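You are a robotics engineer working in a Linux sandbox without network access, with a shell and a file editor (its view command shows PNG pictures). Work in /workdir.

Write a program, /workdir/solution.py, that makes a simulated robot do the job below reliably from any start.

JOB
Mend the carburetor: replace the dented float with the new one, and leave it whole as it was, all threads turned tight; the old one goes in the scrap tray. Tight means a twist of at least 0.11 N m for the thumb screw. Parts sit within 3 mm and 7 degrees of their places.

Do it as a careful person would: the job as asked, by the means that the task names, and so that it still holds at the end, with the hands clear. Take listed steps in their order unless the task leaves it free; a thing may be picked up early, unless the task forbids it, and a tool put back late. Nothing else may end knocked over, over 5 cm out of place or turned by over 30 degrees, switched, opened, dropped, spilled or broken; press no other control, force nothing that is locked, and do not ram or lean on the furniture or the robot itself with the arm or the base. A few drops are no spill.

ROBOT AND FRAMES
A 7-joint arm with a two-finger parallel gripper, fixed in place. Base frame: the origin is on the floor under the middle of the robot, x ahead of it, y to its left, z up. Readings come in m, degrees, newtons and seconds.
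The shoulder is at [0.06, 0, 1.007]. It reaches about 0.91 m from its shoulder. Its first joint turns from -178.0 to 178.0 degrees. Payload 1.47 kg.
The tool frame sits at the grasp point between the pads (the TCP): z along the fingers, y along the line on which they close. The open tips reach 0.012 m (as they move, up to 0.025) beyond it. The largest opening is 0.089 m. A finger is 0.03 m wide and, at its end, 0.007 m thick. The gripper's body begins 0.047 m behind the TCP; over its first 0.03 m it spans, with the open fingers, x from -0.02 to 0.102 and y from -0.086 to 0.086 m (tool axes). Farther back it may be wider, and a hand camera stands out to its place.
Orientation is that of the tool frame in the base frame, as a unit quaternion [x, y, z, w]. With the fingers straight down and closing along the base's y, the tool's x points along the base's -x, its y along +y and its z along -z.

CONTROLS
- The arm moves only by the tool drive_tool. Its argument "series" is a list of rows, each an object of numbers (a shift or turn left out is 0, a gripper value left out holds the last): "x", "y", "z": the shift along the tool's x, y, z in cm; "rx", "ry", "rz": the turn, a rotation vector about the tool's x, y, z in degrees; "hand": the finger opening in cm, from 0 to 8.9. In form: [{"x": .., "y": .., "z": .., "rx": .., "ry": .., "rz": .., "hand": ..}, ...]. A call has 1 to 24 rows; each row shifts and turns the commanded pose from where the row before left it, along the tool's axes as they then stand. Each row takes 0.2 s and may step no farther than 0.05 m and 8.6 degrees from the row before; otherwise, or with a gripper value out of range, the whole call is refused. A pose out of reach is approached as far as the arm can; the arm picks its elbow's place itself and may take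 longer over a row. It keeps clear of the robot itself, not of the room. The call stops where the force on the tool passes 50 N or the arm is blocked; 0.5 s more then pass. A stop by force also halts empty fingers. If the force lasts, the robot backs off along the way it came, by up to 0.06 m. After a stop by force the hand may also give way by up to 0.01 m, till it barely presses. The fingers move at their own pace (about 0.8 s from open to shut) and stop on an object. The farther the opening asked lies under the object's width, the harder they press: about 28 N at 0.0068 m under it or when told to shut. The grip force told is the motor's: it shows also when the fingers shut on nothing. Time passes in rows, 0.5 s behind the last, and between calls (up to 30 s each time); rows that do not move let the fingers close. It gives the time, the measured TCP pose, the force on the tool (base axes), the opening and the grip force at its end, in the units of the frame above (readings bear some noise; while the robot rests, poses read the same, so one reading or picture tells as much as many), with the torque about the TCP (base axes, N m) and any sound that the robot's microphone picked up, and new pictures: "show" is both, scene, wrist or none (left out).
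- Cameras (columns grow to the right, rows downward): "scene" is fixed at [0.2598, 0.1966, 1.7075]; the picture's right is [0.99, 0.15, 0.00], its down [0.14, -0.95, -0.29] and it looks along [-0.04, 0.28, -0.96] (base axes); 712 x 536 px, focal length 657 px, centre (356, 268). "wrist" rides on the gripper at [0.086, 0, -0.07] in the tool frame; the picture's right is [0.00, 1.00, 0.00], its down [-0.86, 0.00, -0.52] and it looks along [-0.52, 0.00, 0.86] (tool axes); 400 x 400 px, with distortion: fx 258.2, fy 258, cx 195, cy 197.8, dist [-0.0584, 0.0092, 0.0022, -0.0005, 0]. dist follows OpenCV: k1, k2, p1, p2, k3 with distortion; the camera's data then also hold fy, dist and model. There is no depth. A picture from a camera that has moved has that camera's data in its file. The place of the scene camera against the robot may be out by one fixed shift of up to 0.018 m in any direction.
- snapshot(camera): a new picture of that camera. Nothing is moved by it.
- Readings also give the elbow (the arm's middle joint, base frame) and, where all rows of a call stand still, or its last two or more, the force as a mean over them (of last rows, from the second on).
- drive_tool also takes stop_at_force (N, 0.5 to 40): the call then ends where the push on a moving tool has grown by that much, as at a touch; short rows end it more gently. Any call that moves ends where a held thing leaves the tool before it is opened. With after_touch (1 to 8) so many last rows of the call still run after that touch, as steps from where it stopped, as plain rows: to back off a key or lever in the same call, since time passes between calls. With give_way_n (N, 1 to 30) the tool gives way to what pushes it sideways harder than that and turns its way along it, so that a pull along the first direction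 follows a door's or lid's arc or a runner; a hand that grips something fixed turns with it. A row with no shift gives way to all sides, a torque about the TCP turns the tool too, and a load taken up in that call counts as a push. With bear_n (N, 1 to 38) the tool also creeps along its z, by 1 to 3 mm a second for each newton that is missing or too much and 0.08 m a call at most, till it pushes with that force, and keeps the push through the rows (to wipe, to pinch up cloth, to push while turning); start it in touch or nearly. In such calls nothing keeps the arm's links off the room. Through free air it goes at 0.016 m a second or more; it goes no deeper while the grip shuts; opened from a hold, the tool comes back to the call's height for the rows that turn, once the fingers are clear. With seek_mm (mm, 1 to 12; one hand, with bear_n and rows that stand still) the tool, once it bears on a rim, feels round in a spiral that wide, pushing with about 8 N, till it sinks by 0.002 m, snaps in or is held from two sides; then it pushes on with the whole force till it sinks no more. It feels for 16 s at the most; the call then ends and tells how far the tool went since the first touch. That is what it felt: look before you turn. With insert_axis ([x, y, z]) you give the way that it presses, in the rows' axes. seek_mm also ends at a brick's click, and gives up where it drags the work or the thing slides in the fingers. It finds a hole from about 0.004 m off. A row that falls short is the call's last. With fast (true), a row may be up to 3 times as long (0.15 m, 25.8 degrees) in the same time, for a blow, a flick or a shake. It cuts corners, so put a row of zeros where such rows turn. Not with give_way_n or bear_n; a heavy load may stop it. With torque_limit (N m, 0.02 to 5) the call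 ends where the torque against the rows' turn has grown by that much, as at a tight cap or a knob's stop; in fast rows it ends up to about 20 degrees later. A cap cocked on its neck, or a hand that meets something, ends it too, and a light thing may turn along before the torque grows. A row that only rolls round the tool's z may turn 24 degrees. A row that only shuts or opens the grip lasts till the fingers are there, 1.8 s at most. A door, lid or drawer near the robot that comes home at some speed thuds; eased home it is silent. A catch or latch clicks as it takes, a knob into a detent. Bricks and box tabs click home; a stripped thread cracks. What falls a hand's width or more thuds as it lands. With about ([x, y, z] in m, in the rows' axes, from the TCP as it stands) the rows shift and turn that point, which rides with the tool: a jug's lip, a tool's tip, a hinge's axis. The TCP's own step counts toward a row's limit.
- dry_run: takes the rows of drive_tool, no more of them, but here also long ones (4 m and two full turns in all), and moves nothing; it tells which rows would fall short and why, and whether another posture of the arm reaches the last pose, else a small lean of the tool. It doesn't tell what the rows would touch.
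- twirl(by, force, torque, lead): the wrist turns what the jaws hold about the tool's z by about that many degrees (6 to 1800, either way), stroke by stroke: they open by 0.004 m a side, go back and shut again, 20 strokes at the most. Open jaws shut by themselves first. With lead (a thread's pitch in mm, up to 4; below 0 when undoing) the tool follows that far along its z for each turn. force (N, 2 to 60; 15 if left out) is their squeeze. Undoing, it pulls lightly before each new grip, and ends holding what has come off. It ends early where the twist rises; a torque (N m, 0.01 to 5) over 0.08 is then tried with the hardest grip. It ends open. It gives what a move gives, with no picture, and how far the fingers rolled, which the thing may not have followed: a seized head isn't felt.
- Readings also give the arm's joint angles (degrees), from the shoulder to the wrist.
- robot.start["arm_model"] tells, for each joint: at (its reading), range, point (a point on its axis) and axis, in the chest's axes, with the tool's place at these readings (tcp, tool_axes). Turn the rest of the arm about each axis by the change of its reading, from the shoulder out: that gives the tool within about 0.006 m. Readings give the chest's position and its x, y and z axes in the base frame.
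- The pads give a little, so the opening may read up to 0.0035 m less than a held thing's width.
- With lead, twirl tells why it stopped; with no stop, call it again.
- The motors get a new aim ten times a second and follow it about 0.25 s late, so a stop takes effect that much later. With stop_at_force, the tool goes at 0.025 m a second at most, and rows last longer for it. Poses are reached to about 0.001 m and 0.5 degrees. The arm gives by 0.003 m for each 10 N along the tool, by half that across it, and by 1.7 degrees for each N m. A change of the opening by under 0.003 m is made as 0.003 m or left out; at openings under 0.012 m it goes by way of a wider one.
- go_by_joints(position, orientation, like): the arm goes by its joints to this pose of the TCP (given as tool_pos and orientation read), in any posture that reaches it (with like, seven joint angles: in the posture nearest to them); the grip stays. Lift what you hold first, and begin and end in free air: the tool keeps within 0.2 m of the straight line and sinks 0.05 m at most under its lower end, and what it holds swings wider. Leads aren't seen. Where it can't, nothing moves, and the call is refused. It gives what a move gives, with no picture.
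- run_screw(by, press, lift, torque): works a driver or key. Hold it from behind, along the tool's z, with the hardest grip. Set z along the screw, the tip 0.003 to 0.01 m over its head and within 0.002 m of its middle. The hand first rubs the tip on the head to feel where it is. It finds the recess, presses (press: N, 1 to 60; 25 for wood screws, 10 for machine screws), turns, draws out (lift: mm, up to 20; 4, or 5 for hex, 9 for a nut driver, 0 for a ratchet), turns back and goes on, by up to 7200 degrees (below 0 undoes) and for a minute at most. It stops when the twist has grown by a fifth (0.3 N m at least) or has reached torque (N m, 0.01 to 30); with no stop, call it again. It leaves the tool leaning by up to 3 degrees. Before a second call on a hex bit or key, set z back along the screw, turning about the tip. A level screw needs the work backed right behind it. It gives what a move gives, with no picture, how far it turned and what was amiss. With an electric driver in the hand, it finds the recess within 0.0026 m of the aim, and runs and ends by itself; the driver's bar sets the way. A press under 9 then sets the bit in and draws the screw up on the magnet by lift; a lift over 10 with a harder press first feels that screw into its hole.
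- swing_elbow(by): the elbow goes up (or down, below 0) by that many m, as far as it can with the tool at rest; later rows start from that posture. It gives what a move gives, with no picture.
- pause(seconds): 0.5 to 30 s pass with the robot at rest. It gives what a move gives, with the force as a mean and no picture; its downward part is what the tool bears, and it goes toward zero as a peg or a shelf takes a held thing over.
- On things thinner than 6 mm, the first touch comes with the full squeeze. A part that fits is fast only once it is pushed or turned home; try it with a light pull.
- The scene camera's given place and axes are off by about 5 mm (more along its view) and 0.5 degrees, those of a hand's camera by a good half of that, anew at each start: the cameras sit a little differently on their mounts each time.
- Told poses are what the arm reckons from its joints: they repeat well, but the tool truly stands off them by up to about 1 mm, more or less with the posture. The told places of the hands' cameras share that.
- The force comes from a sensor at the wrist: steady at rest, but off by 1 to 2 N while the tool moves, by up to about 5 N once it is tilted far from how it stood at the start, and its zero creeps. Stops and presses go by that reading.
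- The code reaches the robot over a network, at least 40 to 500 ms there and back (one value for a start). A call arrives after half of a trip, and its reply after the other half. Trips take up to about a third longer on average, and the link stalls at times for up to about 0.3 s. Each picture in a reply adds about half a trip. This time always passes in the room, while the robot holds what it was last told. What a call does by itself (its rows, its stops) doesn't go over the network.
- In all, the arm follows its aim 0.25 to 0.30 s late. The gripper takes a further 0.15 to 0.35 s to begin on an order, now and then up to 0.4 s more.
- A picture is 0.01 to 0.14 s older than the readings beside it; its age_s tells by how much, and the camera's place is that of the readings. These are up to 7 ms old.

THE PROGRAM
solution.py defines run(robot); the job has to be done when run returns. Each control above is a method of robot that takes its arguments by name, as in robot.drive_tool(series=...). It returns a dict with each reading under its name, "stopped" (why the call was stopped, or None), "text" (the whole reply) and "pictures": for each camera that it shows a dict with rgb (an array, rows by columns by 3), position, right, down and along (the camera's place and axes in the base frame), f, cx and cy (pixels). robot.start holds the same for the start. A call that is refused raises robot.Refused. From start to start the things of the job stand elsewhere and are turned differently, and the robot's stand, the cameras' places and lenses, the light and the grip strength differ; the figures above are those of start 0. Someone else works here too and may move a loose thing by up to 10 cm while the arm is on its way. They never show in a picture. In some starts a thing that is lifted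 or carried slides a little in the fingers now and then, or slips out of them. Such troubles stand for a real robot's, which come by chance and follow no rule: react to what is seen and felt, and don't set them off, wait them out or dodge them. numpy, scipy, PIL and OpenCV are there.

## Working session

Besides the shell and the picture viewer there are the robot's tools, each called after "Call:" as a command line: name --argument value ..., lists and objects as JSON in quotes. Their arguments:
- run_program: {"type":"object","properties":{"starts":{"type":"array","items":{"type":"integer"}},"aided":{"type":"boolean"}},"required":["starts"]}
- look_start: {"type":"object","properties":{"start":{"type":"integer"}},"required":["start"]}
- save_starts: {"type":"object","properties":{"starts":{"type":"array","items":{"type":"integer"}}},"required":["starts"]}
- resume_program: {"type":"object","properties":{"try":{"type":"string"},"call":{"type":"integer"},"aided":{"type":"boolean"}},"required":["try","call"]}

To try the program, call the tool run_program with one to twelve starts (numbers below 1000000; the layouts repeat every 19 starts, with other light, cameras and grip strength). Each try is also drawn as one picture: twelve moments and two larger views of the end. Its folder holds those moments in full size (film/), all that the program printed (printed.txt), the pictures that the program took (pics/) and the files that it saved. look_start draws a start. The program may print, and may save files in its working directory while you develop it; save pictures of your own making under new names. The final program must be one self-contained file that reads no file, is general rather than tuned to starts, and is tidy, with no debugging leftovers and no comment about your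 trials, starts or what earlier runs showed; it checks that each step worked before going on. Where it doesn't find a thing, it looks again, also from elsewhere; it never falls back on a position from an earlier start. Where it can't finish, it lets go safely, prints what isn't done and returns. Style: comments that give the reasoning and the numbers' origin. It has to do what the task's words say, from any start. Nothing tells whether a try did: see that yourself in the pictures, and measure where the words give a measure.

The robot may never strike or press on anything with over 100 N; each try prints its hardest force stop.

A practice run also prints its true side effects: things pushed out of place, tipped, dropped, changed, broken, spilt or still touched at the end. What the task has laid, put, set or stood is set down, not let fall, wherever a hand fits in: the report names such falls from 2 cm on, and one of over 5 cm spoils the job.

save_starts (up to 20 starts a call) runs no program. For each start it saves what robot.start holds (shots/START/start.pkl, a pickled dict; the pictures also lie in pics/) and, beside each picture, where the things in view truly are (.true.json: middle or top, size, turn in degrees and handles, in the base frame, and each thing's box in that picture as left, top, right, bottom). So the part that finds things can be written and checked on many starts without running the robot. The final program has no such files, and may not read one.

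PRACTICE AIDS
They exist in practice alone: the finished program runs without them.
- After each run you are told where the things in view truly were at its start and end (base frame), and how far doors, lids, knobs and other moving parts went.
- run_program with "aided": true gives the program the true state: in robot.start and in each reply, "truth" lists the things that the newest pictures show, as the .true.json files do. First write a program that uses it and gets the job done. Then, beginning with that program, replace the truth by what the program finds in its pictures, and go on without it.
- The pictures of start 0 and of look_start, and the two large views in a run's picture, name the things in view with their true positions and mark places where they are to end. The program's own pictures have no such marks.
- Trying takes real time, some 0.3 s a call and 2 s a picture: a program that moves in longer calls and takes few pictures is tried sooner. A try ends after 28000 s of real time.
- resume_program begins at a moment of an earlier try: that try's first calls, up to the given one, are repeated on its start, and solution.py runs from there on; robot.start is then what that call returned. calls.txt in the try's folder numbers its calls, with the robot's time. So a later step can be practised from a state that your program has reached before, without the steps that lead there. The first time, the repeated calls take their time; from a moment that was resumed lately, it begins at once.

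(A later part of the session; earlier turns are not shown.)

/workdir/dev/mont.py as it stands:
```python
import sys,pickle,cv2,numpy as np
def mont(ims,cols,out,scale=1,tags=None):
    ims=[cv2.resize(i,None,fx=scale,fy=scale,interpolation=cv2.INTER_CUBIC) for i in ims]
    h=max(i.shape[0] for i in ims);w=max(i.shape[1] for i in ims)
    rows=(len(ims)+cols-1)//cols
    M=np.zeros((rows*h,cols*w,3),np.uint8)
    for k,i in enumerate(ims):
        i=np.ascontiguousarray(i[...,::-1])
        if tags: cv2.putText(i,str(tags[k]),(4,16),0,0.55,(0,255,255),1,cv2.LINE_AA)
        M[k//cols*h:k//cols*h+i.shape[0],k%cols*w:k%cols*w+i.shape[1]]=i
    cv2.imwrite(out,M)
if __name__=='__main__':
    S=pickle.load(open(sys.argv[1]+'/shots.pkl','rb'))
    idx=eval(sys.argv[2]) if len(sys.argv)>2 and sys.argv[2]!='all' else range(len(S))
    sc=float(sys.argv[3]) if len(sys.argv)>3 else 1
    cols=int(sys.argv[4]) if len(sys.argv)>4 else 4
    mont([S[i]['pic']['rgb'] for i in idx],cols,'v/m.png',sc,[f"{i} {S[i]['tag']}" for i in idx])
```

```bash
cd /workdir; cat src/70_handling.py
```

```text
# --------------------------------------------------------------------------
# Places where parts go
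# --------------------------------------------------------------------------

class Seat:
    """A fitted place in a holder. `entry` is how far above it the part begins to engage."""

    def __init__(self, holder, offset, entry):
        self.holder, self.offset, self.entry = holder, offset, entry
        # Stopping less than halfway in tells a part that stands on the rim from one that is home.
        self.play = 0.45 * entry

    def targets(self, work, thing):
        return thing.shape.alike(self.holder.pose @ self.offset)

    def holds(self, work, thing):
        # A little within the job's 3 mm and 7 degrees; a parked screw may lean in its hole.
        gaps = [apart(thing.pose, T) for T in self.targets(work, thing)]
        return any(length < 2.7 * MM and angle < (6 if thing.shape is not SCREW else 15) for length, angle in gaps)


class Thread(Seat):
    """A tapped hole. The screw is stood on the thread's start, and belongs all the way in and tight."""

    def __init__(self, body, hole):
        super().__init__(body, pose(*np.array(hole) * MM, SCREW_START_Z), 8 * MM)

    def rise(self, screw):
        """How far a screw in this hole stands above its tight place; infinite for one that is elsewhere."""
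        local = inverse(self.holder.pose @ self.offset) @ screw.pose
        inside = np.hypot(*local[:2, 3]) < 4 * MM and local[2, 3] < 2 * MM and lean(local) < 12
        return local[2, 3] + SCREW_START_Z - SCREW_TIGHT_Z if inside else np.inf

    def holds(self, work, thing):
        return thing.tight and self.rise(thing) < 2 * MM


class Bin:
    """The middle of the tray's floor, any way round and any way up."""

    entry, play = 0.0, 8 * MM

    def __init__(self, tray):
        self.holder = tray

    def targets(self, work, thing):
        rest = frame(thing.shape.settled(work.pose_of(thing))[1][:3, :3], np.zeros(3))
        return [thing.shape.stood(self.holder.pose @ pose(yaw=yaw) @ rest, work.bench.z + TRAY_FLOOR)
                for yaw in range(0, 360, 30)]

    def holds(self, work, thing):
        points = place(inverse(self.holder.pose) @ thing.pose, thing.shape.points)
        return (np.abs(points[:, :2]) < (64 * MM, 49 * MM)).all() and points[:, 2].min() < 12 * MM


class Parking:
    """Any bare place on the bench, upright and square to the carburetor."""

    holder, entry, play = None, 0.0, 8 * MM

    def targets(self, work, thing):
        half_size = np.abs(thing.shape.points[:, :2]).max()
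        return [thing.shape.stood(frame(work.bench.frame[:3, :3], spot), work.bench.z)
                for spot in work.bench.free_spots(half_size)]

    def holds(self, work, thing):
        return abs(thing.shape.bottom(thing.pose) - work.bench.z) < 3 * MM


class Layover(Parking):
    """One pose on the bench, from which a part is taken up again in another grip."""

    def __init__(self, T):
        self.pose = T

    def targets(self, work, thing):
        return [self.pose]


class Anywhere(Parking):
    """Any bare place on the bench, leaning as it does in the fingers."""

    def targets(self, work, thing):
        axes = frame(work.pose_of(thing)[:3, :3], np.zeros(3))
        return [thing.shape.stood(pose(*spot, yaw=yaw) @ axes, work.bench.z)
                for spot in work.bench.free_spots(np.abs(thing.shape.points).max()) for yaw in (0, 60, -60, 120, -120)]


# --------------------------------------------------------------------------
# Picking up and putting down
# --------------------------------------------------------------------------

# A hand's pose at a part: what it costs, the part's pose, and how far the fingers can open there.
Hold = namedtuple("Hold", "cost pose opening")
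# Offsets at which a part is offered to its seat. The seats have 0.5 to 1 mm of play, and the aim is good to 2 mm.
SEARCH = np.array([(0, 0), (0, 1.3), (0, -1.3), (1.3, 0), (-1.3, 0)]) * MM


class Handler(Workplace):
    """Moves things from where they are to where they should be."""

    def pose_of(self, thing):
        return self.arm.tool @ self.in_hand if thing is self.held else thing.pose

    def awkwardness(self, tool):
        """Upright hands with the camera away from the robot are best; steep tilts bring the wrist to the bench."""
        tilt, twist = 180 - lean(tool), abs(self.arm.twist(tool))
        if tilt > 63 or abs(tool[2, 1]) > 0.65 or twist > MAX_TWIST:
            return np.inf
        return tilt + 0.05 * twist + 0.3 * max(twist - 110, 0)

    def best_hold(self, poses, tool_on_part, width):
        """The cheapest of a part's poses at which the hand has room, or None."""
        best = None
        for cost, k in sorted((self.awkwardness(T @ tool_on_part) + 0.01 * k, k) for k, T in enumerate(poses)):
            if cost >= (best.cost if best else np.inf):
                break
            # The fingers open by 6 mm a side where they can; the bowl leaves them only 2.5 mm.
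            for gap, extra in ((12, 0), (8, 4), (5, 8)):
                opening = int(round(width / MM)) + gap
                if self.bench.clearance(place(poses[k] @ tool_on_part, hand_points(opening))) > 1.5 * MM:
                    if best is None or cost + extra < best.cost:
                        best = Hold(cost + extra, poses[k], opening * MM)
                    break
        return best

    def direct(self, shape, T, targets, threaded):
        """The best grip that takes a shape from the pose T to one of the targets, with its hold at T; or None."""
        best, best_cost = None, np.inf
        starts = shape.alike(T)
        for bound, k in sorted((g.cost + min(180 - lean(S @ g.tool) for S in starts)
                                + min(180 - lean(S @ g.tool) for S in targets), k) for k, g in enumerate(grips(shape))):
            grip = grips(shape)[k]
            if bound >= min(best_cost, 170):
                break
            # A screw is turned about the tool's axis, so it must be on it.
            if threaded and (lean(grip.tool) < 179 or np.hypot(*grip.tool[:2, 3]) > 0.1 * MM):
                continue
            there = self.best_hold(starts, grip.tool, grip.width)
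            after = there and self.best_hold(targets, grip.tool, grip.width)
            if after and grip.cost + there.cost + after.cost < best_cost:
                best, best_cost = (grip, there), grip.cost + there.cost + after.cost
        return best

    def detour(self, thing, targets):
        """A grip, its hold and a layover on the bench from which the targets are nearer at hand; or None."""
        shape, options = thing.shape, []
        way_up, _, tip = shape.settled(thing.pose)
        way_up = way_up if tip < 20 else len(shape.ups)
        spots = self.bench.free_spots(np.abs(shape.points).max() + 0.01, 3)
        picks = {}
        for grip in sorted(grips(shape), key=lambda g: g.cost):
            key = grip.tool[:3, :3].round(2).tobytes()
            if not picks.get(key, (None, None))[1]:
                picks[key] = grip, self.best_hold(shape.alike(thing.pose), grip.tool, grip.width)
        for grip, hold in picks.values():
            for tilt, roll in [(t, 0) for t in range(-15, 61, 15)] + [(0, 40), (0, -40)] if hold else []:
                T = hand_down(np.zeros(3), 0, tilt) @ pose(roll=roll) @ frame(grip.tool[:3, :3].T, np.zeros(3))
                k, rest, tip = shape.settled(T)
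                # Let go within 16 degrees of a face, it tips onto that face by itself.
                if tip > 16:
                    continue
                for (rank, spot), twist in itertools.product(enumerate(spots), (0, 45, -45, 90, -90, 135, -135)):
                    there = pose(*spot, yaw=self.arm.azimuth(spot) + twist)
                    cost = 500 * k + grip.cost + hold.cost + tip + 5 * rank + self.awkwardness(there @ T @ grip.tool)
                    options.append((cost, k, grip, hold, shape.stood(there @ T, self.bench.z),
                                    shape.stood(there @ rest, self.bench.z)))
        hopeless = set()
        for _, k, grip, hold, T, rest in sorted(options, key=lambda option: option[0]):
            key = rest.round(2).tobytes()
            if key in hopeless or not self.best_hold([T], grip.tool, grip.width):
                continue
            if 0 < k < way_up or (k == 0 and self.direct(shape, rest, targets, False)):
                return grip, hold, Layover(T)
            hopeless.add(key)
        return None

    def plan(self, thing, goal):
        """The grip and hold in which to take a thing, and where to put it: the goal, or a place on the way."""
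        self.bench.furnish(self.others(thing))
        # A screw that cannot be taken from straight above is first stood in the block.
        threaded = self.threaded(thing)
        if threaded:
            thing.pose = pose(*thing.pose[:3, 3])
        for place_to in [goal] + ([self.free_hole(thing)] if isinstance(goal, Thread) else []):
            targets = place_to.targets(self, thing)
            way = targets and self.direct(thing.shape, thing.pose, targets, threaded or isinstance(place_to, Thread))
            if way:
                return (*way, place_to)
        way = targets and not threaded and self.detour(thing, targets)
        if not way:
            thing.known = False
            raise Trouble(f"there is no room to take the {thing.shape.name}")
        return way

    def free_hole(self, screw):
        """The hole in the block that is farther from the other screw."""
        other = self.screws[screw is self.screws[0]]
        seats = [Seat(self.block, pose(*np.array(hole) * MM, SCREW_PARKED_Z), 14 * MM) for hole in BLOCK_HOLES]
        return max(seats, key=lambda seat: apart(self.block.pose @ seat.offset, other.pose)[0])

    def pick(self, thing, grip, hold):
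        arm = self.arm
        thing.pose = hold.pose

        arm.open(hold.opening)
        self.travel(self.above(thing.pose @ grip.tool))
        self.confirm(thing, arm.look())
        goal = thing.pose @ grip.tool
        arm.feel(at_height(goal, arm.aim[2, 3]))
        if arm.feel(goal, force=5):
            thing.known = False
            raise Trouble(f"the hand met something beside the {thing.shape.name}")
        self.confirm(thing, arm.look())
        if apart(arm.tool, thing.pose @ grip.tool)[0] > 1 * MM:
            arm.feel(thing.pose @ grip.tool, force=5)

        arm.shut()
        if not grip.width - 4 * MM < arm.opening < grip.width + 2.5 * MM:
            thing.known = False
            arm.open(hold.opening)
            raise Trouble(f"the fingers did not close on the {thing.shape.name}")
        if self.threaded(thing):
            # Twirling also brings the tool's axis onto the screw's.
            self.unscrew(thing)
            thing.pose = arm.tool @ inverse(grip.tool)
        # The pads square the part up and centre it between them; its place along them stays as it was seen.
        self.held, arm.held_width = thing, grip.width
        self.in_hand = inverse(grip.tool)
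        self.in_hand[[0, 2], 3] = (inverse(arm.tool) @ thing.pose)[[0, 2], 3]
        self.as_taken = self.in_hand
        # A part that catches on something pulls; the air horn alone weighs 4.4 N.
        if arm.feel(self.above(arm.aim, 0.008), force=14):
            raise Trouble(f"the {thing.shape.name} is caught")

    def regard(self, view):
        """Measures whether the held thing has slid or turned in the fingers."""
        thing, tool = self.held, self.arm.tool
        taken, blockers = tool @ self.as_taken, self.blockers(thing)
        freedom = PINCHED + np.array([0.005 * abs(tool[2, 0]), 0, 0, 0, 0, 0])
        slid, turned = [max((fit(thing.shape, shifted(taken, -down * UP), [view], freedom * only, tool[:3, :3],
                                 blockers=blockers) for down in (0, 5 * MM, 10 * MM)), key=lambda f: f.support)
                        for only in ((1, 1, 1, 1, 0.01, 1), 1)]
        # From one picture a part's place is unsure by 2 mm and its turn by 3 degrees; less than that is no change.
        found = turned if turned.support > slid.support + 0.1 and apart(turned.pose, taken)[1] > 4 else slid
        if found.support > 0.4:
            length, angle = apart(found.pose, taken)
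            self.in_hand = inverse(tool) @ found.pose if length > 2.2 * MM or angle > 4 else self.as_taken.copy()
            self.in_hand[1, 3] = self.as_taken[1, 3]

    def put(self, goal):
        """Sets the held thing down at the goal and lets go. Raises Trouble, still holding it, if that fails."""
        arm, thing = self.arm, self.held
        self.bench.furnish(self.others())
        hold = self.best_hold(goal.targets(self, thing), inverse(self.in_hand), arm.held_width)
        if hold is None:
            raise Cramped(f"there is no room to put the {thing.shape.name} down")
        target = hold.pose
        self.travel(self.above(shifted(target @ inverse(self.in_hand), (goal.entry + 0.02) * UP)))
        for high in (True, False):
            view = arm.look()
            self.regard(view)
            if goal.holder in (self.block, self.tray):
                before = goal.holder.pose
                self.confirm(goal.holder, view)
                target = goal.holder.pose @ inverse(before) @ target
            if high and arm.feel(shifted(target @ inverse(self.in_hand), (goal.entry + 6 * MM) * UP), force=5):
                raise Trouble(f"the {thing.shape.name} met something on its way down")

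        for aside in SEARCH if isinstance(goal, Seat) else SEARCH[:1]:
            if self.lower(shifted(target, self.bench.frame[:3, :2] @ aside), goal):
                break
        else:
            if goal.holder is None:
                self.bench.shun(target[:3, 3], 0.04)
            raise Trouble(f"the {thing.shape.name} does not go down into its place")
        thing.pose = target
        if isinstance(goal, Thread):
            self.screw_in(thing)
        self.let_go(hold.opening)

    def lower(self, target, goal):
        """Lowers the held thing until it rests; returns whether it got down to the target, else lifts it again."""
        arm = self.arm

        def gap():
            return self.pose_of(self.held)[2, 3] - target[2, 3]

        tool = target @ inverse(self.in_hand)
        arm.feel(at_height(tool, max(arm.aim[2, 3], tool[2, 3] + goal.entry + 3 * MM)), force=8)
        at_rest, deepest = arm.force, tool[2, 3] - 4 * MM
        for _ in range(4):
            arm.feel(at_height(arm.aim, deepest), force=3, creep=0.03)
            push = (arm.force - at_rest) * (1, 1, 0)
            if gap() < goal.play or np.linalg.norm(push) < 1.0:
                break
            # A slope pushes it towards the middle of its seat.
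            arm.feel(shifted(arm.aim, 0.7 * MM * push / np.linalg.norm(push)), force=8)
        if gap() > goal.play:
            self.regard(arm.look())
        if gap() > goal.play and isinstance(goal, Seat):
            arm.seek(3 * MM)
        if gap() < goal.play:
            return True
        arm.feel(shifted(arm.aim, (goal.entry + 3 * MM - min(gap(), goal.entry)) * UP), force=12)
        return False

    def let_go(self, opening):
        self.held = None
        self.arm.open(opening)
        self.back_off()

    def back_off(self):
        """Rises straight up until the hand is clear of everything."""
        self.arm.feel(self.above(self.arm.aim, 0.008), force=14)

    def check(self, thing, goal):
        """Looks at a thing from three sides; returns whether it is at the goal."""
        point = thing.middle()
        distance = 0.16 + np.ptp(thing.shape.points, axis=0).max() / 2
        first = np.copysign(65, self.arm.twist(self.arm.aim))
        views = [self.look_at(point, twist, tilt, distance) for twist, tilt in ((first, 12), (0, 20), (-first, 12))]
        if goal.holder in (self.block, self.tray):
            self.refit(goal.holder, views)
        found = self.refine(thing, thing.pose, views)
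        thing.known = merit(found) > self.FOUND
        if thing.known:
            thing.pose = found.pose
        return thing.known and goal.holds(self, thing)

    def bring(self, thing, goal):
        """Gets a thing to a goal and sees it there, starting over from wherever it is after any mishap."""
        trouble, place_to = "it did not stay in place", goal
        for _ in range(12):
            try:
                for holder in {goal.holder, place_to.holder} & {self.block, self.tray}:
                    if not holder.known:
                        self.locate(holder)
                if self.held is None:
                    if not thing.known:
                        self.locate(thing)
                        if goal.holds(self, thing):
                            return
                    grip, hold, place_to = self.plan(thing, goal)
                    self.pick(thing, grip, hold)
                self.put(place_to)
                if place_to is not goal:
                    thing.known = False
                elif self.check(thing, goal):
                    return
            except Lost:
                raise
            except Trouble as error:
                trouble = error
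                place_to = Anywhere() if isinstance(error, Cramped) else place_to
                self.recover(thing, error)
        raise Trouble(trouble)

    def recover(self, thing, error):
        if isinstance(error, Dropped):
            thing.pose = thing.shape.stood(self.pose_of(thing), self.bench.z)
            thing.known, self.held = False, None
        self.back_off()
        self.arm.raise_elbow()

    def threaded(self, thing):
        return thing.shape is SCREW and any(np.isfinite(Thread(self.body, hole).rise(thing)) for hole in SCREW_HOLES)

    def unscrew(self, screw):
        """Turns the gripped screw out. It comes free after 6.5 turns; a call manages two or three."""
        screw.tight, turns = False, 0.0
        while turns > -10:
            made, why = self.arm.twirl(-5, SCREW_PITCH)
            if "come off" in why:
                return
            turns += min(made, -1)
        screw.known = False
        raise Trouble("the thumb screw does not come out")

    def screw_in(self, screw):
        """Turns the held screw in until it is tight. After 8.5 turns the fingertips would near the air horn."""
        self.held, left = None, 8.5
        while left > 0.2 and not screw.tight:
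            made, why = self.arm.twirl(min(left, 5), SCREW_PITCH, torque=TIGHT)
            screw.tight = "rose to the torque asked" in why
            screw.pose = shifted(screw.pose, -made * SCREW_PITCH * UP)
            left -= max(made, 0.5)
```

```bash
cd /workdir; cat src/80_job.py; cat dev/build.sh dev/debug.py dev/lg.sh dev/rep.py
```

```text
# --------------------------------------------------------------------------
# The job
# --------------------------------------------------------------------------

class Repair(Handler):
    def steps(self):
        """The order of the leaflet, each step with the words that tell that it is still to do."""
        horn_seat = Seat(self.body, np.eye(4), 7 * MM)
        baffle_seat = Seat(self.body, BAFFLE_HOME, 6 * MM)
        float_seat = Seat(self.body, FLOAT_HOME, 9 * MM)
        threads = [Thread(self.body, hole) for hole in SCREW_HOLES]
        return [("find the carburetor", self.survey),
                ("take out the first screw", lambda: self.park_screw(self.screws[0])),
                ("take out the second screw", lambda: self.park_screw(self.screws[1])),
                ("lift off the air horn", lambda: self.bring(self.horn, Parking())),
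                ("lift out the baffle", lambda: self.take_out(self.baffle, baffle_seat, Parking())),
                ("put the dented float in the tray", lambda: self.take_out(self.old_float, float_seat, Bin(self.tray))),
                ("fit the new float", lambda: self.bring(self.new_float, float_seat)),
                ("put the baffle back", lambda: self.bring(self.baffle, baffle_seat)),
                ("put the air horn back", lambda: self.bring(self.horn, horn_seat)),
                ("tighten the first screw", lambda: self.bring(self.screws[0], threads[0])),
                ("tighten the second screw", lambda: self.bring(self.screws[1], threads[1])),
                ("see that the dented float is still in the tray", self.look_into_tray)]

    def park_screw(self, screw):
        if not self.block.known:
            self.locate(self.block)
        self.bring(screw, self.free_hole(screw))

    def take_out(self, thing, seat, goal):
        """Moves a part that has just been laid bare; the open body is measured in the same views."""
        views = [self.look_at(self.body.pose[:3, 3], twist, 15, 0.2) for twist in (-70, 0, 70)]
        self.refit(self.body, views, LEVEL)
        thing.pose = self.body.pose @ seat.offset
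        self.refit(thing, views)
        self.bring(thing, goal)

    def look_into_tray(self):
        if not self.check(self.old_float, Bin(self.tray)):
            self.bring(self.old_float, Bin(self.tray))

    def withdraw(self):
        """Sets down whatever is still held, and takes the hand well clear."""
        for _ in range(3):
            try:
                if self.held:
                    self.put(Anywhere())
                if self.bench:
                    self.back_off()
                    self.travel(self.above(self.arm.aim, 0.12))
                return
            except (Trouble, self.arm.robot.Refused) as trouble:
                print(f"While withdrawing: {trouble}.")
                self.held = self.held if self.arm.held_width else None


def run(robot):
    repair = Repair(Arm(robot))
    steps = repair.steps()
    try:
        while steps:
            steps[0][1]()
            steps.pop(0)
    except (Trouble, robot.Refused) as trouble:
        print(f"Stopped: {trouble}. Not done: {'; '.join(name for name, _ in steps)}.")
    repair.withdraw()
#!/bin/bash
# usage: build.sh [final] | build.sh [python lines appended]
cd /workdir
python3 - "$@" <<'P'
import sys,glob
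s='\n\n'.join(open(f).read().strip('\n')+'\n' for f in sorted(glob.glob('src/[0-9]*.py')))
s=s.replace('"""\n\n\nimport','"""\n\nimport')
if sys.argv[1:]!=['final']: s+=open('dev/debug.py').read()+'\n'.join(sys.argv[1:])+'\n'
open('solution.py','w').write(s); compile(s,'solution.py','exec'); print(len(s.split('\n')),'lines')
P


# ======== development logging (not in the final build) ========
import pickle as _pk, time as _tm, traceback as _tb, os as _os
_LOG=open('log.txt','w'); _S={'n':0,'clock':0,'pics':[],'truth':{},'work':None,'depth':0}
np.set_printoptions(precision=1,suppress=True,linewidth=220)
def _log(*a): print(f"{_S['n']:4d} {_S['clock']:6.1f}"+'  '*_S['depth'],*a,file=_LOG,flush=True)
def _d(T,ref=None):
    if T is None: return 'None'
    w=_S['work']
    if ref is None: ref=w.bench.frame if w and w.bench else np.eye(4)
    T=inverse(ref)@T; return '[%.1f %.1f %.1f | %.1f %.1f %.1f]'%(*(T[:3,3]*1000),*Rotation.from_matrix(T[:3,:3]).as_euler('ZYX',degrees=True))
class _Proxy:
    def __init__(s,r): s.r=r; s.start=r.start; s.Refused=r.Refused
    def __getattr__(s,name):
        def call(**kw):
            o=getattr(s.r,name)(**kw); _S['n']+=1; _S['clock']=o.get('clock',_S['clock'])
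            if name=='snapshot':
                a=_S['work'].arm; p=o['pictures'][kw['camera']]
                _S['pics'].append(dict(pic=p,tool=a.tool,w=a.opening,cam=kw['camera'],truth=o.get('truth'),n=_S['n'],tag=_S.get('step',''),fits=[]))
                t=o.get('truth'); t=t['things'] if isinstance(t,dict) else t
                _S['truth']=t or []
                _log('PIC',len(_S['pics'])-1)
            elif name=='dry_run': _log('dry',o['text'][:300])
            else:
                T=frame(Rotation.from_quat(o['orientation']).as_matrix(),o['tool_pos'])
                _log(name[:5],len(kw.get('series',[])),{k:v for k,v in kw.items() if k not in('series','position','orientation','like')} or '',_d(T),'F',o['contact_force'],'w',o['grip_width'],'J7',o['joint angles'][6],(o['stopped'] or '')[:90],
                     {k:v for k,v in o.items() if k not in('clock','tool_pos','orientation','contact_force','grip_width','joint angles','stopped','text','pictures','truth','elbow','chest position','chest axes','mean force','stops so far','stopped in row 2',"joints allow a turn about the tool's z of")+(('ft_torque','grip_force') if name!='twirl' else ())} or '')
            return o
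        return call
def _truth(thing,T=None):
    w=_S['work']; nm={'baffle':'bowl baffle'}.get(thing.shape.name,thing.shape.name)
    c=[x for x in _S['truth'] if x['name']==nm and 'centre' in x]
    if not c or not w.bench or (thing.pose is None and T is None): return ''
    T=w.pose_of(thing) if T is None else T
    x=min(c,key=lambda x:np.linalg.norm(np.array(x['centre'])-T[:3,3]))
    m=place(T,(thing.shape.points.min(0)+thing.shape.points.max(0))/2)
    return 'TRUTH-est %s yaw %.0f tilt %s'%((np.array(x['centre'])-m)@w.bench.frame[:3,:3]*1000,wrap(x['yaw']-bearing(w.bench.frame[:3,0])),x.get('tilt'))
def _wrap(cls,name,after=None):
    f=getattr(cls,name)
    def g(self,*a,**k):
        lab=name+' '+' '.join(x.shape.name if isinstance(x,Thing) else type(x).__name__ for x in a if isinstance(x,(Thing,Seat,Bin,Parking)))
        if after is None: _log('>',lab); _S['step']=lab
        _S['depth']+=1; t=_tm.process_time()
        try: r=f(self,*a,**k)
        except Exception as e:
            _S['depth']-=1
            if not hasattr(e,'told'): _log('!!',lab,type(e).__name__,e); e.told=1
            raise
        _S['depth']-=1
        if after: _log('=',lab,after(self,r,*a),'cpu %.1f'%(_tm.process_time()-t) if _tm.process_time()-t>.5 else '')
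        return r
    setattr(cls,name,g)
_fit0=fit
def fit(shape,T,views,*a,**k):
    f=_fit0(shape,T,views,*a,**k); _S['last']=f; _S.setdefault('fits',[]).append(f); del _S['fits'][:-6]; return f
def _mark(views,thing,T):
    for p in _S['pics'][-len(views):]: p['fits'].append((thing.shape.name,T))
def _f(f): return 'sup %.2f seen %.2f col %.2f'%(f.support,f.seen,f.colour)
_wrap(Repair,'lower',lambda s,r,t,g:f'{r} gap {1000*(s.pose_of(s.held)[2,3]-t[2,3]):.1f} target {_d(t)}')
for _n in ('bring','pick','put','check','locate','recover','survey','unscrew','screw_in'): _wrap(Repair,_n)
_wrap(Repair,'refit',lambda s,r,t,v,*a:(_mark(v,t,_S['last'].pose),f"{r} {_d(_S['last'].pose)} {_f(_S['last'])} {_truth(t)}")[1])
def _conf(s,t,v,f=Repair.confirm):
    b=t.pose
    try: f(s,t,v)
    finally:
        F=_S['last']; _mark([v],t,F.pose); _log('= confirm',t.shape.name,t.known,_d(b),'d',(F.pose-b)[:3,3]@s.bench.frame[:3,:3]*1000,'%.1f'%apart(b,F.pose)[1],_f(F),_truth(t))
Repair.confirm=_conf
_wrap(Repair,'regard',lambda s,r,v:(_mark([v],s.held,s.arm.tool@s.in_hand),f"{_d(s.in_hand,np.eye(4))} taken {_d(s.as_taken,np.eye(4))} {_rg(s)} {_truth(s.held)}")[1])
def _rg(s):
    o=[]
    for L in (_S['fits'][:3],_S['fits'][3:]):
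        f=max(L,key=lambda f:f.support); D=inverse(s.arm.tool)@f.pose
        o.append('(%.2f %s %.1f)'%(f.support,(D-s.as_taken)[:3,3]*1000,np.degrees(turn_vector(D[:3,:3]@s.as_taken[:3,:3].T)[1])))
    return ' '.join(o)
_wrap(Repair,'refine',lambda s,r,t,T,v:(_mark(v,t,r.pose),f"{_d(r.pose)} {_f(r)} {_truth(t,r.pose)}")[1])
_wrap(Repair,'search',lambda s,r,t,*a:' '.join(_d(f.pose)+'%.2f'%merit(f) for f in r[:2]))
_wrap(Repair,'recognise',lambda s,r,t,p,v:f"{_d(r)}")
_wrap(Repair,'plan',lambda s,r,t,g:f"grip {_d(r[0].tool,np.eye(4))} cost {r[0].cost}+{r[1].cost:.0f} tool {_d(r[1].pose@r[0].tool)} open {r[1].opening} -> {type(r[2]).__name__}")
_run0=run
def _save():
    w=_S['work']; _pk.dump(dict(pics=_S['pics'],correction=w.arm.correction,wood=w.arm.wood,C=w.bench.frame if w.bench else None),open('shots.pkl','wb'))
_steps0=Repair.steps
RESUME=None
def _steps(self):
    _S['work']=self; out=[]; L=_steps0(self); first=0
    if RESUME:
        st=_pk.load(open(RESUME,'rb')); first=st['k']; _S['n']=st['n']+_S.get('extra',0)
        self.arm.correction,self.arm.wood=st['correction'],st['wood']
        b=self.bench=Bench.__new__(Bench); b.__dict__.update(st['bench']); b.bulk=[Solid(place(b.frame,c)) for c in b.BULK]; b.furnish([])
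        for t,x in zip(self.things+[self.body],st['things']): t.__dict__.update(x)
    for k,(name,f) in enumerate(L):
        def g(f=f,k=k,name=name):
            if k:
                _pk.dump(dict(k=k,n=_S['n'],correction=self.arm.correction,wood=self.arm.wood,bench={a:v for a,v in self.bench.__dict__.items() if a not in('bulk','heights','padded')},things=[{a:v for a,v in t.__dict__.items() if a!='shape'} for t in self.things+[self.body]]),open(f'state{k}.pkl','wb'))
            _log('#### STEP',k,name); f()
            if k==0: _log('cal',_d(self.arm.correction,np.eye(4)),'C',_d(self.body.pose,np.eye(4)),[(t.shape.name,_d(t.pose)) for t in (self.tray,self.block,self.new_float)])
        out.append((name,g))
    return out[first:LAST]
LAST=None
Repair.steps=_steps
def run(robot):
    P=_Proxy(robot)
    if RESUME:
        P.start=dict(robot.start)
        if 'tool_pos' not in P.start: P.start.update(robot.pause(seconds=0.5)); _S['extra']=1
        if 'arm_model' not in P.start: P.start['arm_model']={'point':[[0.06,0,0]]}
    try: _run0(P)
    except Exception: _log(_tb.format_exc()); print(_tb.format_exc()[-600:])
    finally: _save()
#!/bin/bash
# short log: lg.sh run; drops plain drives and pictures
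grep -v "PIC\| drive [0-9]* .*J7 [-0-9.]* *$" /workdir/runs/$1*/log.txt | sed "s/stopped in row [0-9]*: the force on the tool changed.*/TOUCH/; s/thumb screw/screw/g; s/TRUTH-est/T/; s/\.0\b//g; s/{'stop_at_force': \([0-9]*\)}/f\1/; s/  */ /g; s/{'by.*lead': -\?1[^}]*}//" | cut -c1-${W:-190}
exec(open('dev/off.py').read())
SH={s.name:s for s in (BODY,HORN,SCREW,BAFFLE,NEW_FLOAT,OLD_FLOAT,BLOCK,TRAY)}
def load(run):
    D=pickle.load(open(f'runs/{run}/shots.pkl','rb'))
    V=[View(p['pic'],D['wood'].get(p['cam'],bench_colour([p['pic']])),camera_pose(p['pic'])@(D['correction'] if p['cam']=='wrist' else np.eye(4)),p['tool'] if p['cam']=='wrist' else None,p['w']) for p in D['pics']]
    return D,V
def byn(D,n): return [i for i,p in enumerate(D['pics']) if p['n']==n][0]
def show(run,ns,whole=False,cols=4,size=400):
    D,V=load(run); idx=[byn(D,n) for n in ns]
    mont([draw(V[i],[(SH[a],T) for a,T in D['pics'][i]['fits']],whole=whole,size=size) for i in idx],cols,'v/m.png',1,[f"{n} {D['pics'][i]['tag']}" for n,i in zip(ns,idx)])
def state(run,k,opening=.05):
    st=pickle.load(open(f'runs/{run}/state{k}.pkl','rb')); a=Arm.__new__(Arm); a.shoulder=np.array([.06,0,1.007]); a.opening=opening; a.held_width=None
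    w=Repair(a); b=w.bench=Bench.__new__(Bench); b.__dict__.update(st['bench']); b.bulk=[Solid(place(b.frame,c)) for c in b.BULK]; b.heights=b.fixed
    for t,x in zip(w.things+[w.body],st['things']): t.__dict__.update(x)
    return w
if __name__=='__main__' and len(sys.argv)>2:
    show(sys.argv[1],eval(sys.argv[2]),len(sys.argv)>3 and sys.argv[3]=='w',size=int(sys.argv[4]) if len(sys.argv)>4 else 400)
```

```bash
cd /workdir; ls runs | tail -12; cat dev/off.py; ls dev; W=210 dev/lg.sh 016_start3 | awk '/STEP 6/{f=1} f' | head -90
```

```text
010_start1
011_start1
012_start1
013_start1
014_start1
015_start1
016_start0
016_start2
016_start3
016_start4
016_start5
016_start6
import sys,glob,pickle; sys.path.insert(0,'dev')
exec(''.join(open(f).read() for f in sorted(glob.glob('src/[0-8]*.py'))))
from mont import mont
np.set_printoptions(precision=2,suppress=True,linewidth=200)
def shots(run): return pickle.load(open(f'runs/{run}/shots.pkl','rb'))
def views(S,c,wood=None):
    fix=frame(turn_matrix(c[3:6]),c[:3]); wood=bench_colour([s['pic'] for s in S]) if wood is None else wood
    mount=np.mean([inverse(frame(s['R'],s['p']))@camera_pose(s['pic']) for s in S],0); u,_,vt=np.linalg.svd(mount[:3,:3]); mount[:3,:3]=u@vt
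    return [View(s['pic'],wood,camera_pose(s['pic'])@fix,camera_pose(s['pic'])@inverse(mount),s['w']) for s in S]
def desc(T,C=np.eye(4)):
    T=inverse(C)@T; return np.r_[T[:3,3]*1000,Rotation.from_matrix(T[:3,:3]).as_euler('ZYX',degrees=True)]
def draw(v,items,size=480,margin=12,whole=False):
    E=[e for sh,T in items for e in visible_edges(sh,T,v,())[0]]
    uv=np.vstack([v.project(e[0]) for e in E]) if E and not whole else np.array([[12,12],[388,388.]])
    c=(uv.min(0)+uv.max(0))/2; h=max((uv.max(0)-uv.min(0)).max()/2+margin,20); k=size/(2*h)
    M=np.array([[k,0,size/2-k*c[0]],[0,k,size/2-k*c[1]]])
    im=cv2.warpAffine(v.rgb,M,(size,size),flags=cv2.INTER_CUBIC); im=(255*(im/255.)**.7).astype(np.uint8)
    for P,n,cue in E:
        px=v.project(P); off,good=find_edges(v,cue,px,n,2.5)
        for p,o,g in zip(px,off,good):
            q=M@[*p,1]; cv2.circle(im,(int(q[0]*4),int(q[1]*4)),5,(0,255,255) if g and abs(o)<1.2 else (255,0,255),-1,cv2.LINE_AA,2)
    return im
ba.py
base.py
build.sh
c1.npy
c19.npy
c20.npy
c22.npy
c23.npy
c24.npy
c25.npy
c26.npy
c29.npy
c32.npy
c33.npy
c34.npy
c35.npy
caltest.py
col.py
d1.py
d2.py
d3.py
debug.py
dims.py
geo.py
lg.sh
mont.py
off.py
rep.py
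sub.py
t1.py
t10.py
t2.py
t3.py
t4.py
t5.py
t6.py
t7.py
t8.py
t9.py
 181 687 #### STEP 6 fit the new float
 181 687 > bring new float Seat
 181 687 > locate new float
 185 693.5 = search new float [199.5 8 -104.4 | 175.5 0 0]0.83 [199.4 7.8 -104.4 | -4.6 -0 -0]0.57 cpu 2.3
 189 705 = search new float [199.5 8 -104.4 | 175.5 0 0]0.83 [199.4 7.8 -104.4 | -4.6 -0 -0]0.57 cpu 0.9
 189 705 = search new float [199.8 7.6 -101.2 | 5.1 0 90]0.35 [199.8 8.5 -101.2 | -16.2 -0 90]0.35 cpu 1.3
 189 705 = search new float [199.4 7.8 -104.4 | -4.5 -0 180]0.85 [199.4 7.8 -104.4 | 175.4 0 -180]0.59 cpu 0.9
 189 705 = search new float [205.2 6.5 -94.2 | 88 -90 -0.5]0.47 [205.2 6.8 -94.2 | 88 -90 -176.7]0.41 cpu 1.6
 189 705 = search new float [205.2 6.4 -94.2 | -92 90 179.8]0.46 [205.2 6.4 -94.2 | -92 90 -0.2]0.43 cpu 1.6
 189 705 = refine new float [199.7 8 -104.7 | 175.4 0 0] sup 0.77 seen 1.00 col 0.97 T [-0.1 -1.6 -0.7] yaw 176 tilt 0 
 189 705 = recognise new float [199.7 8 -104.7 | 175.4 0 0] cpu 8.7
 189 705 = plan new float Seat grip [0 3 15.9 | -90 0 180] cost 0+1 tool [199.4 5 -88.8 | 85.4 0 180] open 0.054 -> Layover cpu 1
 189 705 > pick new float
 191 718.7 = confirm new float True [199.7 8 -104.7 | 175.4 0 0] d [-0. -0. 0.] 0.8 sup 0.89 seen 1.00 col 0.94 T [-0.1 -1.6 -0.7] yaw 176 tilt 0
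 194 723.8 = confirm new float True [199.7 8 -104.7 | 175.8 0 0] d [ 0.2 -0.4 -0. ] 0.4 sup 0.72 seen 1.00 col 0.97 T [-0.2 -1.4 -0.7] yaw 176 tilt 0
 196 730.1 > put Layover
 200 737.1 = regard [3.9 0 15.8 | -90 0 180] taken [3.9 0 15.8 | -90 0 180] (0.70 [-0.3 0.5 -1.3] 0) (0.60 [-0.1 0.6 -1.9] 1.8) T [ 1.2 -0.9 0. ] yaw -113 tilt 0 
 202 741.2 = regard [3.9 0 15.8 | -90 0 180] taken [3.9 0 15.8 | -90 0 180] (0.63 [-0.2 0.8 -0.9] 0) (0.61 [-0. 0.9 -0. ] -2.8) T [ 1.1 -0.9 -0.3] yaw -113 tilt 0 
 204 745.6 drive 9 f3 [-116.6 -131.7 -88.9 | 157.1 0.2 179.9] F [-0.7, 0.1, -0.3] w 0.042 J7 -42.8 TOUCH
 204 745.6 = lower Layover True gap -0 target [-120 -130 -104.7 | -112.7 -0 0] 
 206 751.7 > locate new float
 208 754.5 = search new float [-119.1 -129.6 -104.4 | -111.8 -0 0]0.99 [-119.5 -129.6 -104.4 | -115.5 -0 0]0.82 cpu 2.7
 212 766.4 = search new float [-119.1 -129.6 -104.4 | -111.8 -0 0]0.99 [-119.5 -129.6 -104.4 | -115.5 -0 0]0.82 cpu 1.2
 212 766.4 = search new float [-118.8 -129.8 -101.2 | 55.2 0 90]0.34 [-119 -129.2 -101.2 | -123.2 -0 90]0.33 cpu 1.5
 212 766.4 = search new float [-118.6 -129.7 -104.4 | 67.6 0 180]0.94 [-119.1 -129.6 -104.4 | -110.6 -0 -180]0.53 cpu 1
 212 766.4 = search new float [-115.8 -121.3 -94.2 | 87.9 -90 147.7]0.35 [-116.5 -120.1 -94.2 | 88.3 -90 -20.6]0.31 cpu 1.7
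 212 766.4 = search new float [-115.1 -120.6 -94.2 | -92 90 21.1]0.40 [-119.5 -122.4 -94.2 | -91.9 90 109.5]0.36 cpu 1.7
 212 766.4 = refine new float [-119.1 -129.5 -104.7 | -112.4 -0 0] sup 0.76 seen 1.00 col 0.96 T [ 0. -1.2 -0.7] yaw -113 tilt 0 
 212 766.4 = recognise new float [-119.1 -129.5 -104.7 | -112.4 -0 0] cpu 9.6
 212 766.4 = plan new float Seat grip [0 3 15.9 | 90 0 180] cost 0+14 tool [-116.4 -130.6 -88.8 | -22.4 -0 180] open 0.054 -> Seat 
 212 766.4 > pick new float
 214 779.1 = confirm new float True [-119.1 -129.5 -104.7 | -112.4 -0 0] d [-0.1 0. -0. ] 0.3 sup 0.89 seen 1.00 col 0.96 T [ 0.1 -1.2 -0.7] yaw -113 tilt 0
 217 785.6 = confirm new float True [-119.2 -129.5 -104.7 | -112.3 -0 0] d [-0.8 0.1 -0. ] 0.3 sup 0.79 seen 1.00 col 0.93 T [ 0.5 -1.3 -0.7] yaw -113 tilt 0
 219 791.8 > put Seat
 220 793.7 drive 4 [-116.4 -131.4 39.7 | -22.3 0.1 179.9] F [-0.4, 0, -0.7] w 0.0312 J7 131 stopped in row 4: the held thing left the tool; the commanded pose is now the measured one {'heard': 'thud', 'stopped 
 220 793.7 !! put Seat Dropped it slipped out of the fingers
 220 793.7 > recover new float
 221 794.9 swing 0 {'by': 0.2} [-116.4 -131.4 39.7 | -22.3 0.1 179.9] F [-0.5, 0.2, -0.7] w 0 J7 131 {'out of reach, approached as far as the arm can': 'row 1'}
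 221 794.9 > locate new float
 223 799.9 = search new float [-151 -115.4 -104.4 | 41.6 0 -0]0.68 [-151.7 -114.8 -104.4 | -136 -0 0]0.59 cpu 2.6
 227 811.9 = search new float [-151 -115.4 -104.4 | 41.6 0 -0]0.68 [-151.7 -114.8 -104.4 | -136 -0 0]0.59 cpu 1.1
 227 811.9 = search new float [-150.9 -115.4 -101.2 | 32.6 0 90]0.26 [-150.9 -115.4 -101.2 | -147.2 -0 90]0.25 cpu 1.5
 227 811.9 = search new float [-151.3 -115 -104.4 | -136.3 -0 -180]0.98 [-151.4 -115 -104.4 | -137.8 -0 -180]0.94 cpu 1
 227 811.9 = search new float [-155.5 -118.5 -94.2 | 88 -90 -43.9]0.39 [-156 -118.6 -94.2 | 87.7 -90 -39.5]0.39 cpu 1.7
 227 811.9 = search new float [-153 -118.2 -94.2 | -91.5 90 -57.6]0.43 [-155.6 -118.5 -94.2 | -92.2 90 -137.2]0.41 cpu 1.7
 227 811.9 = refine new float [-150.9 -115 -104.7 | -135.9 -0 -180] sup 0.86 seen 0.92 col 0.93 T [ 0.1 -1.6 -0.7] yaw -136 tilt 180 
 227 811.9 = recognise new float [-150.9 -115 -104.7 | -135.9 -0 -180] cpu 9.5
 227 811.9 = plan new float Seat grip [0 7.9 -18.3 | 90 -15 0] cost 6+16 tool [-156.4 -109.4 -86.4 | 134.1 15 -180] open 0.054 -> Layover 
 227 811.9 > pick new float
 230 828 = confirm new float True [-150.9 -115 -104.7 | -135.9 -0 -180] d [ 0.4 -0.4 -0. ] 0.4 sup 0.70 seen 1.00 col 0.92 T [-0.1 -1.4 -0.7] yaw -136 tilt 180
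 233 833.3 = confirm new float True [-150.8 -115.2 -104.7 | -135.7 -0 -180] d [ 1.1 -1.1 -0. ] 0.1 sup 0.76 seen 1.00 col 0.88 T [-0.6 -0.8 -0.7] yaw -136 tilt 180
 236 840.4 > put Layover
 238 845.3 drive 14 [-70.3 -146.4 -31.8 | 106.8 -52.6 -179.7] F [-0.5, 0.2, -0.9] w 0.042 J7 18.3 {'out of reach, approached as far as the arm can': "row 14 (row 14: the arm would meet the robot's body; short b
 238 845.3 !! put Layover Trouble the arm did not arrive: out of reach
 238 845.3 > recover new float
 239 846.8 swing 0 {'by': 0.2} [-70.6 -147.1 -32.2 | 107.3 -52.6 180] F [-0.9, 0.6, -0.9] w 0.042 J7 6.1 {'out of reach, approached as far as the arm can': 'row 1'}
 239 846.8 > put Layover
 240 847.9 drive 2 [-68.9 -146.7 -31.9 | 107.1 -53.9 179.5] F [-0.6, 0.1, -0.8] w 0.042 J7 6.6 {'out of reach, approached as far as the arm can': "row 1 (row 1: the arm would meet the robot's body; short by 0.0
 240 847.9 !! put Layover Trouble the arm did not arrive: out of reach
 240 847.9 > recover new float
 241 849.2 swing 0 {'by': 0.2} [-68.9 -146.9 -32 | 107.1 -53.9 179.5] F [-0.8, 0.1, -0.6] w 0.042 J7 6.6 {'out of reach, approached as far as the arm can': 'row 1'}
 241 849.2 > put Layover
 242 850.4 drive 2 [-68.9 -146.9 -32 | 107.1 -53.9 179.5] F [-0.7, 0, -0.8] w 0.042 J7 6.6 {'out of reach, approached as far as the arm can': "row 1 (row 1: the arm would meet the robot's body; short by 0.005 m
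 242 850.4 !! put Layover Trouble the arm did not arrive: out of reach
 242 850.4 > recover new float
 243 851.6 swing 0 {'by': 0.2} [-69 -146.8 -32 | 107.1 -53.9 179.5] F [-0.7, 0.1, -0.7] w 0.042 J7 6.6 {'out of reach, approached as far as the arm can': 'row 1'}
 243 851.6 > put Layover
 244 852.8 drive 2 [-69 -146.8 -32 | 107.1 -53.9 179.5] F [-0.6, 0.1, -0.7] w 0.042 J7 6.6 {'out of reach, approached as far as the arm can': "row 1 (row 1: the arm would meet the robot's body; short by 0.005 m
 244 852.8 !! put Layover Trouble the arm did not arrive: out of reach
 244 852.8 > recover new float
 245 854 swing 0 {'by': 0.2} [-69 -146.8 -32 | 107.1 -53.9 179.5] F [-0.6, 0.3, -0.7] w 0.042 J7 6.6 {'out of reach, approached as far as the arm can': 'row 1'}
 245 854 > put Layover
 246 855.2 drive 2 [-69 -146.8 -32 | 107.1 -53.9 179.5] F [-0.8, 0.1, -0.7] w 0.042 J7 6.6 {'out of reach, approached as far as the arm can': "row 1 (row 1: the arm would meet the robot's body; short by 0.005 m
 246 855.2 !! put Layover Trouble the arm did not arrive: out of reach
 246 855.2 > recover new float
 247 856.4 swing 0 {'by': 0.2} [-69 -146.8 -32 | 107.1 -53.9 179.5] F [-0.8, 0.4, -0.9] w 0.042 J7 6.6 {'out of reach, approached as far as the arm can': 'row 1'}
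 247 856.4 > put Layover
 248 857.5 drive 2 [-69 -146.8 -32 | 107.1 -53.9 179.5] F [-0.9, 0.1, -0.7] w 0.042 J7 6.6 {'out of reach, approached as far as the arm can': "row 1 (row 1: the arm would meet the robot's body; short by 0.005 m
 248 857.5 !! put Layover Trouble the arm did not arrive: out of reach
 248 857.5 > recover new float
 249 858.8 swing 0 {'by': 0.2} [-69 -146.8 -32 | 107.1 -53.9 179.5] F [-0.5, 0.2, -1] w 0.042 J7 6.6 {'out of reach, approached as far as the arm can': 'row 1'}
 249 858.8 > put Layover
 250 859.9 drive 2 [-69 -146.8 -32 | 107.1 -53.9 179.5] F [-0.6, 0.1, -0.6] w 0.042 J7 6.6 {'out of reach, approached as far as the arm can': "row 1 (row 1: the arm would meet the robot's body; short by 0.005 m
 250 859.9 !! put Layover Trouble the arm did not arrive: out of reach
 250 859.9 > recover new float
 251 861.1 swing 0 {'by': 0.2} [-69 -146.8 -32 | 107.1 -53.9 179.5] F [-0.7, 0, -0.8] w 0.042 J7 6.6 {'out of reach, approached as far as the arm can': 'row 1'}
 251 861.1 > put Layover
 252 862.3 drive 2 [-69 -146.8 -32 | 107.1 -53.9 179.5] F [-0.6, 0.2, -0.6] w 0.042 J7 6.6 {'out of reach, approached as far as the arm can': "row 1 (row 1: the arm would meet the robot's body; short by 0.005 m
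 252 862.3 !! put Layover Trouble the arm did not arrive: out of reach
 252 862.3 > recover new float
```

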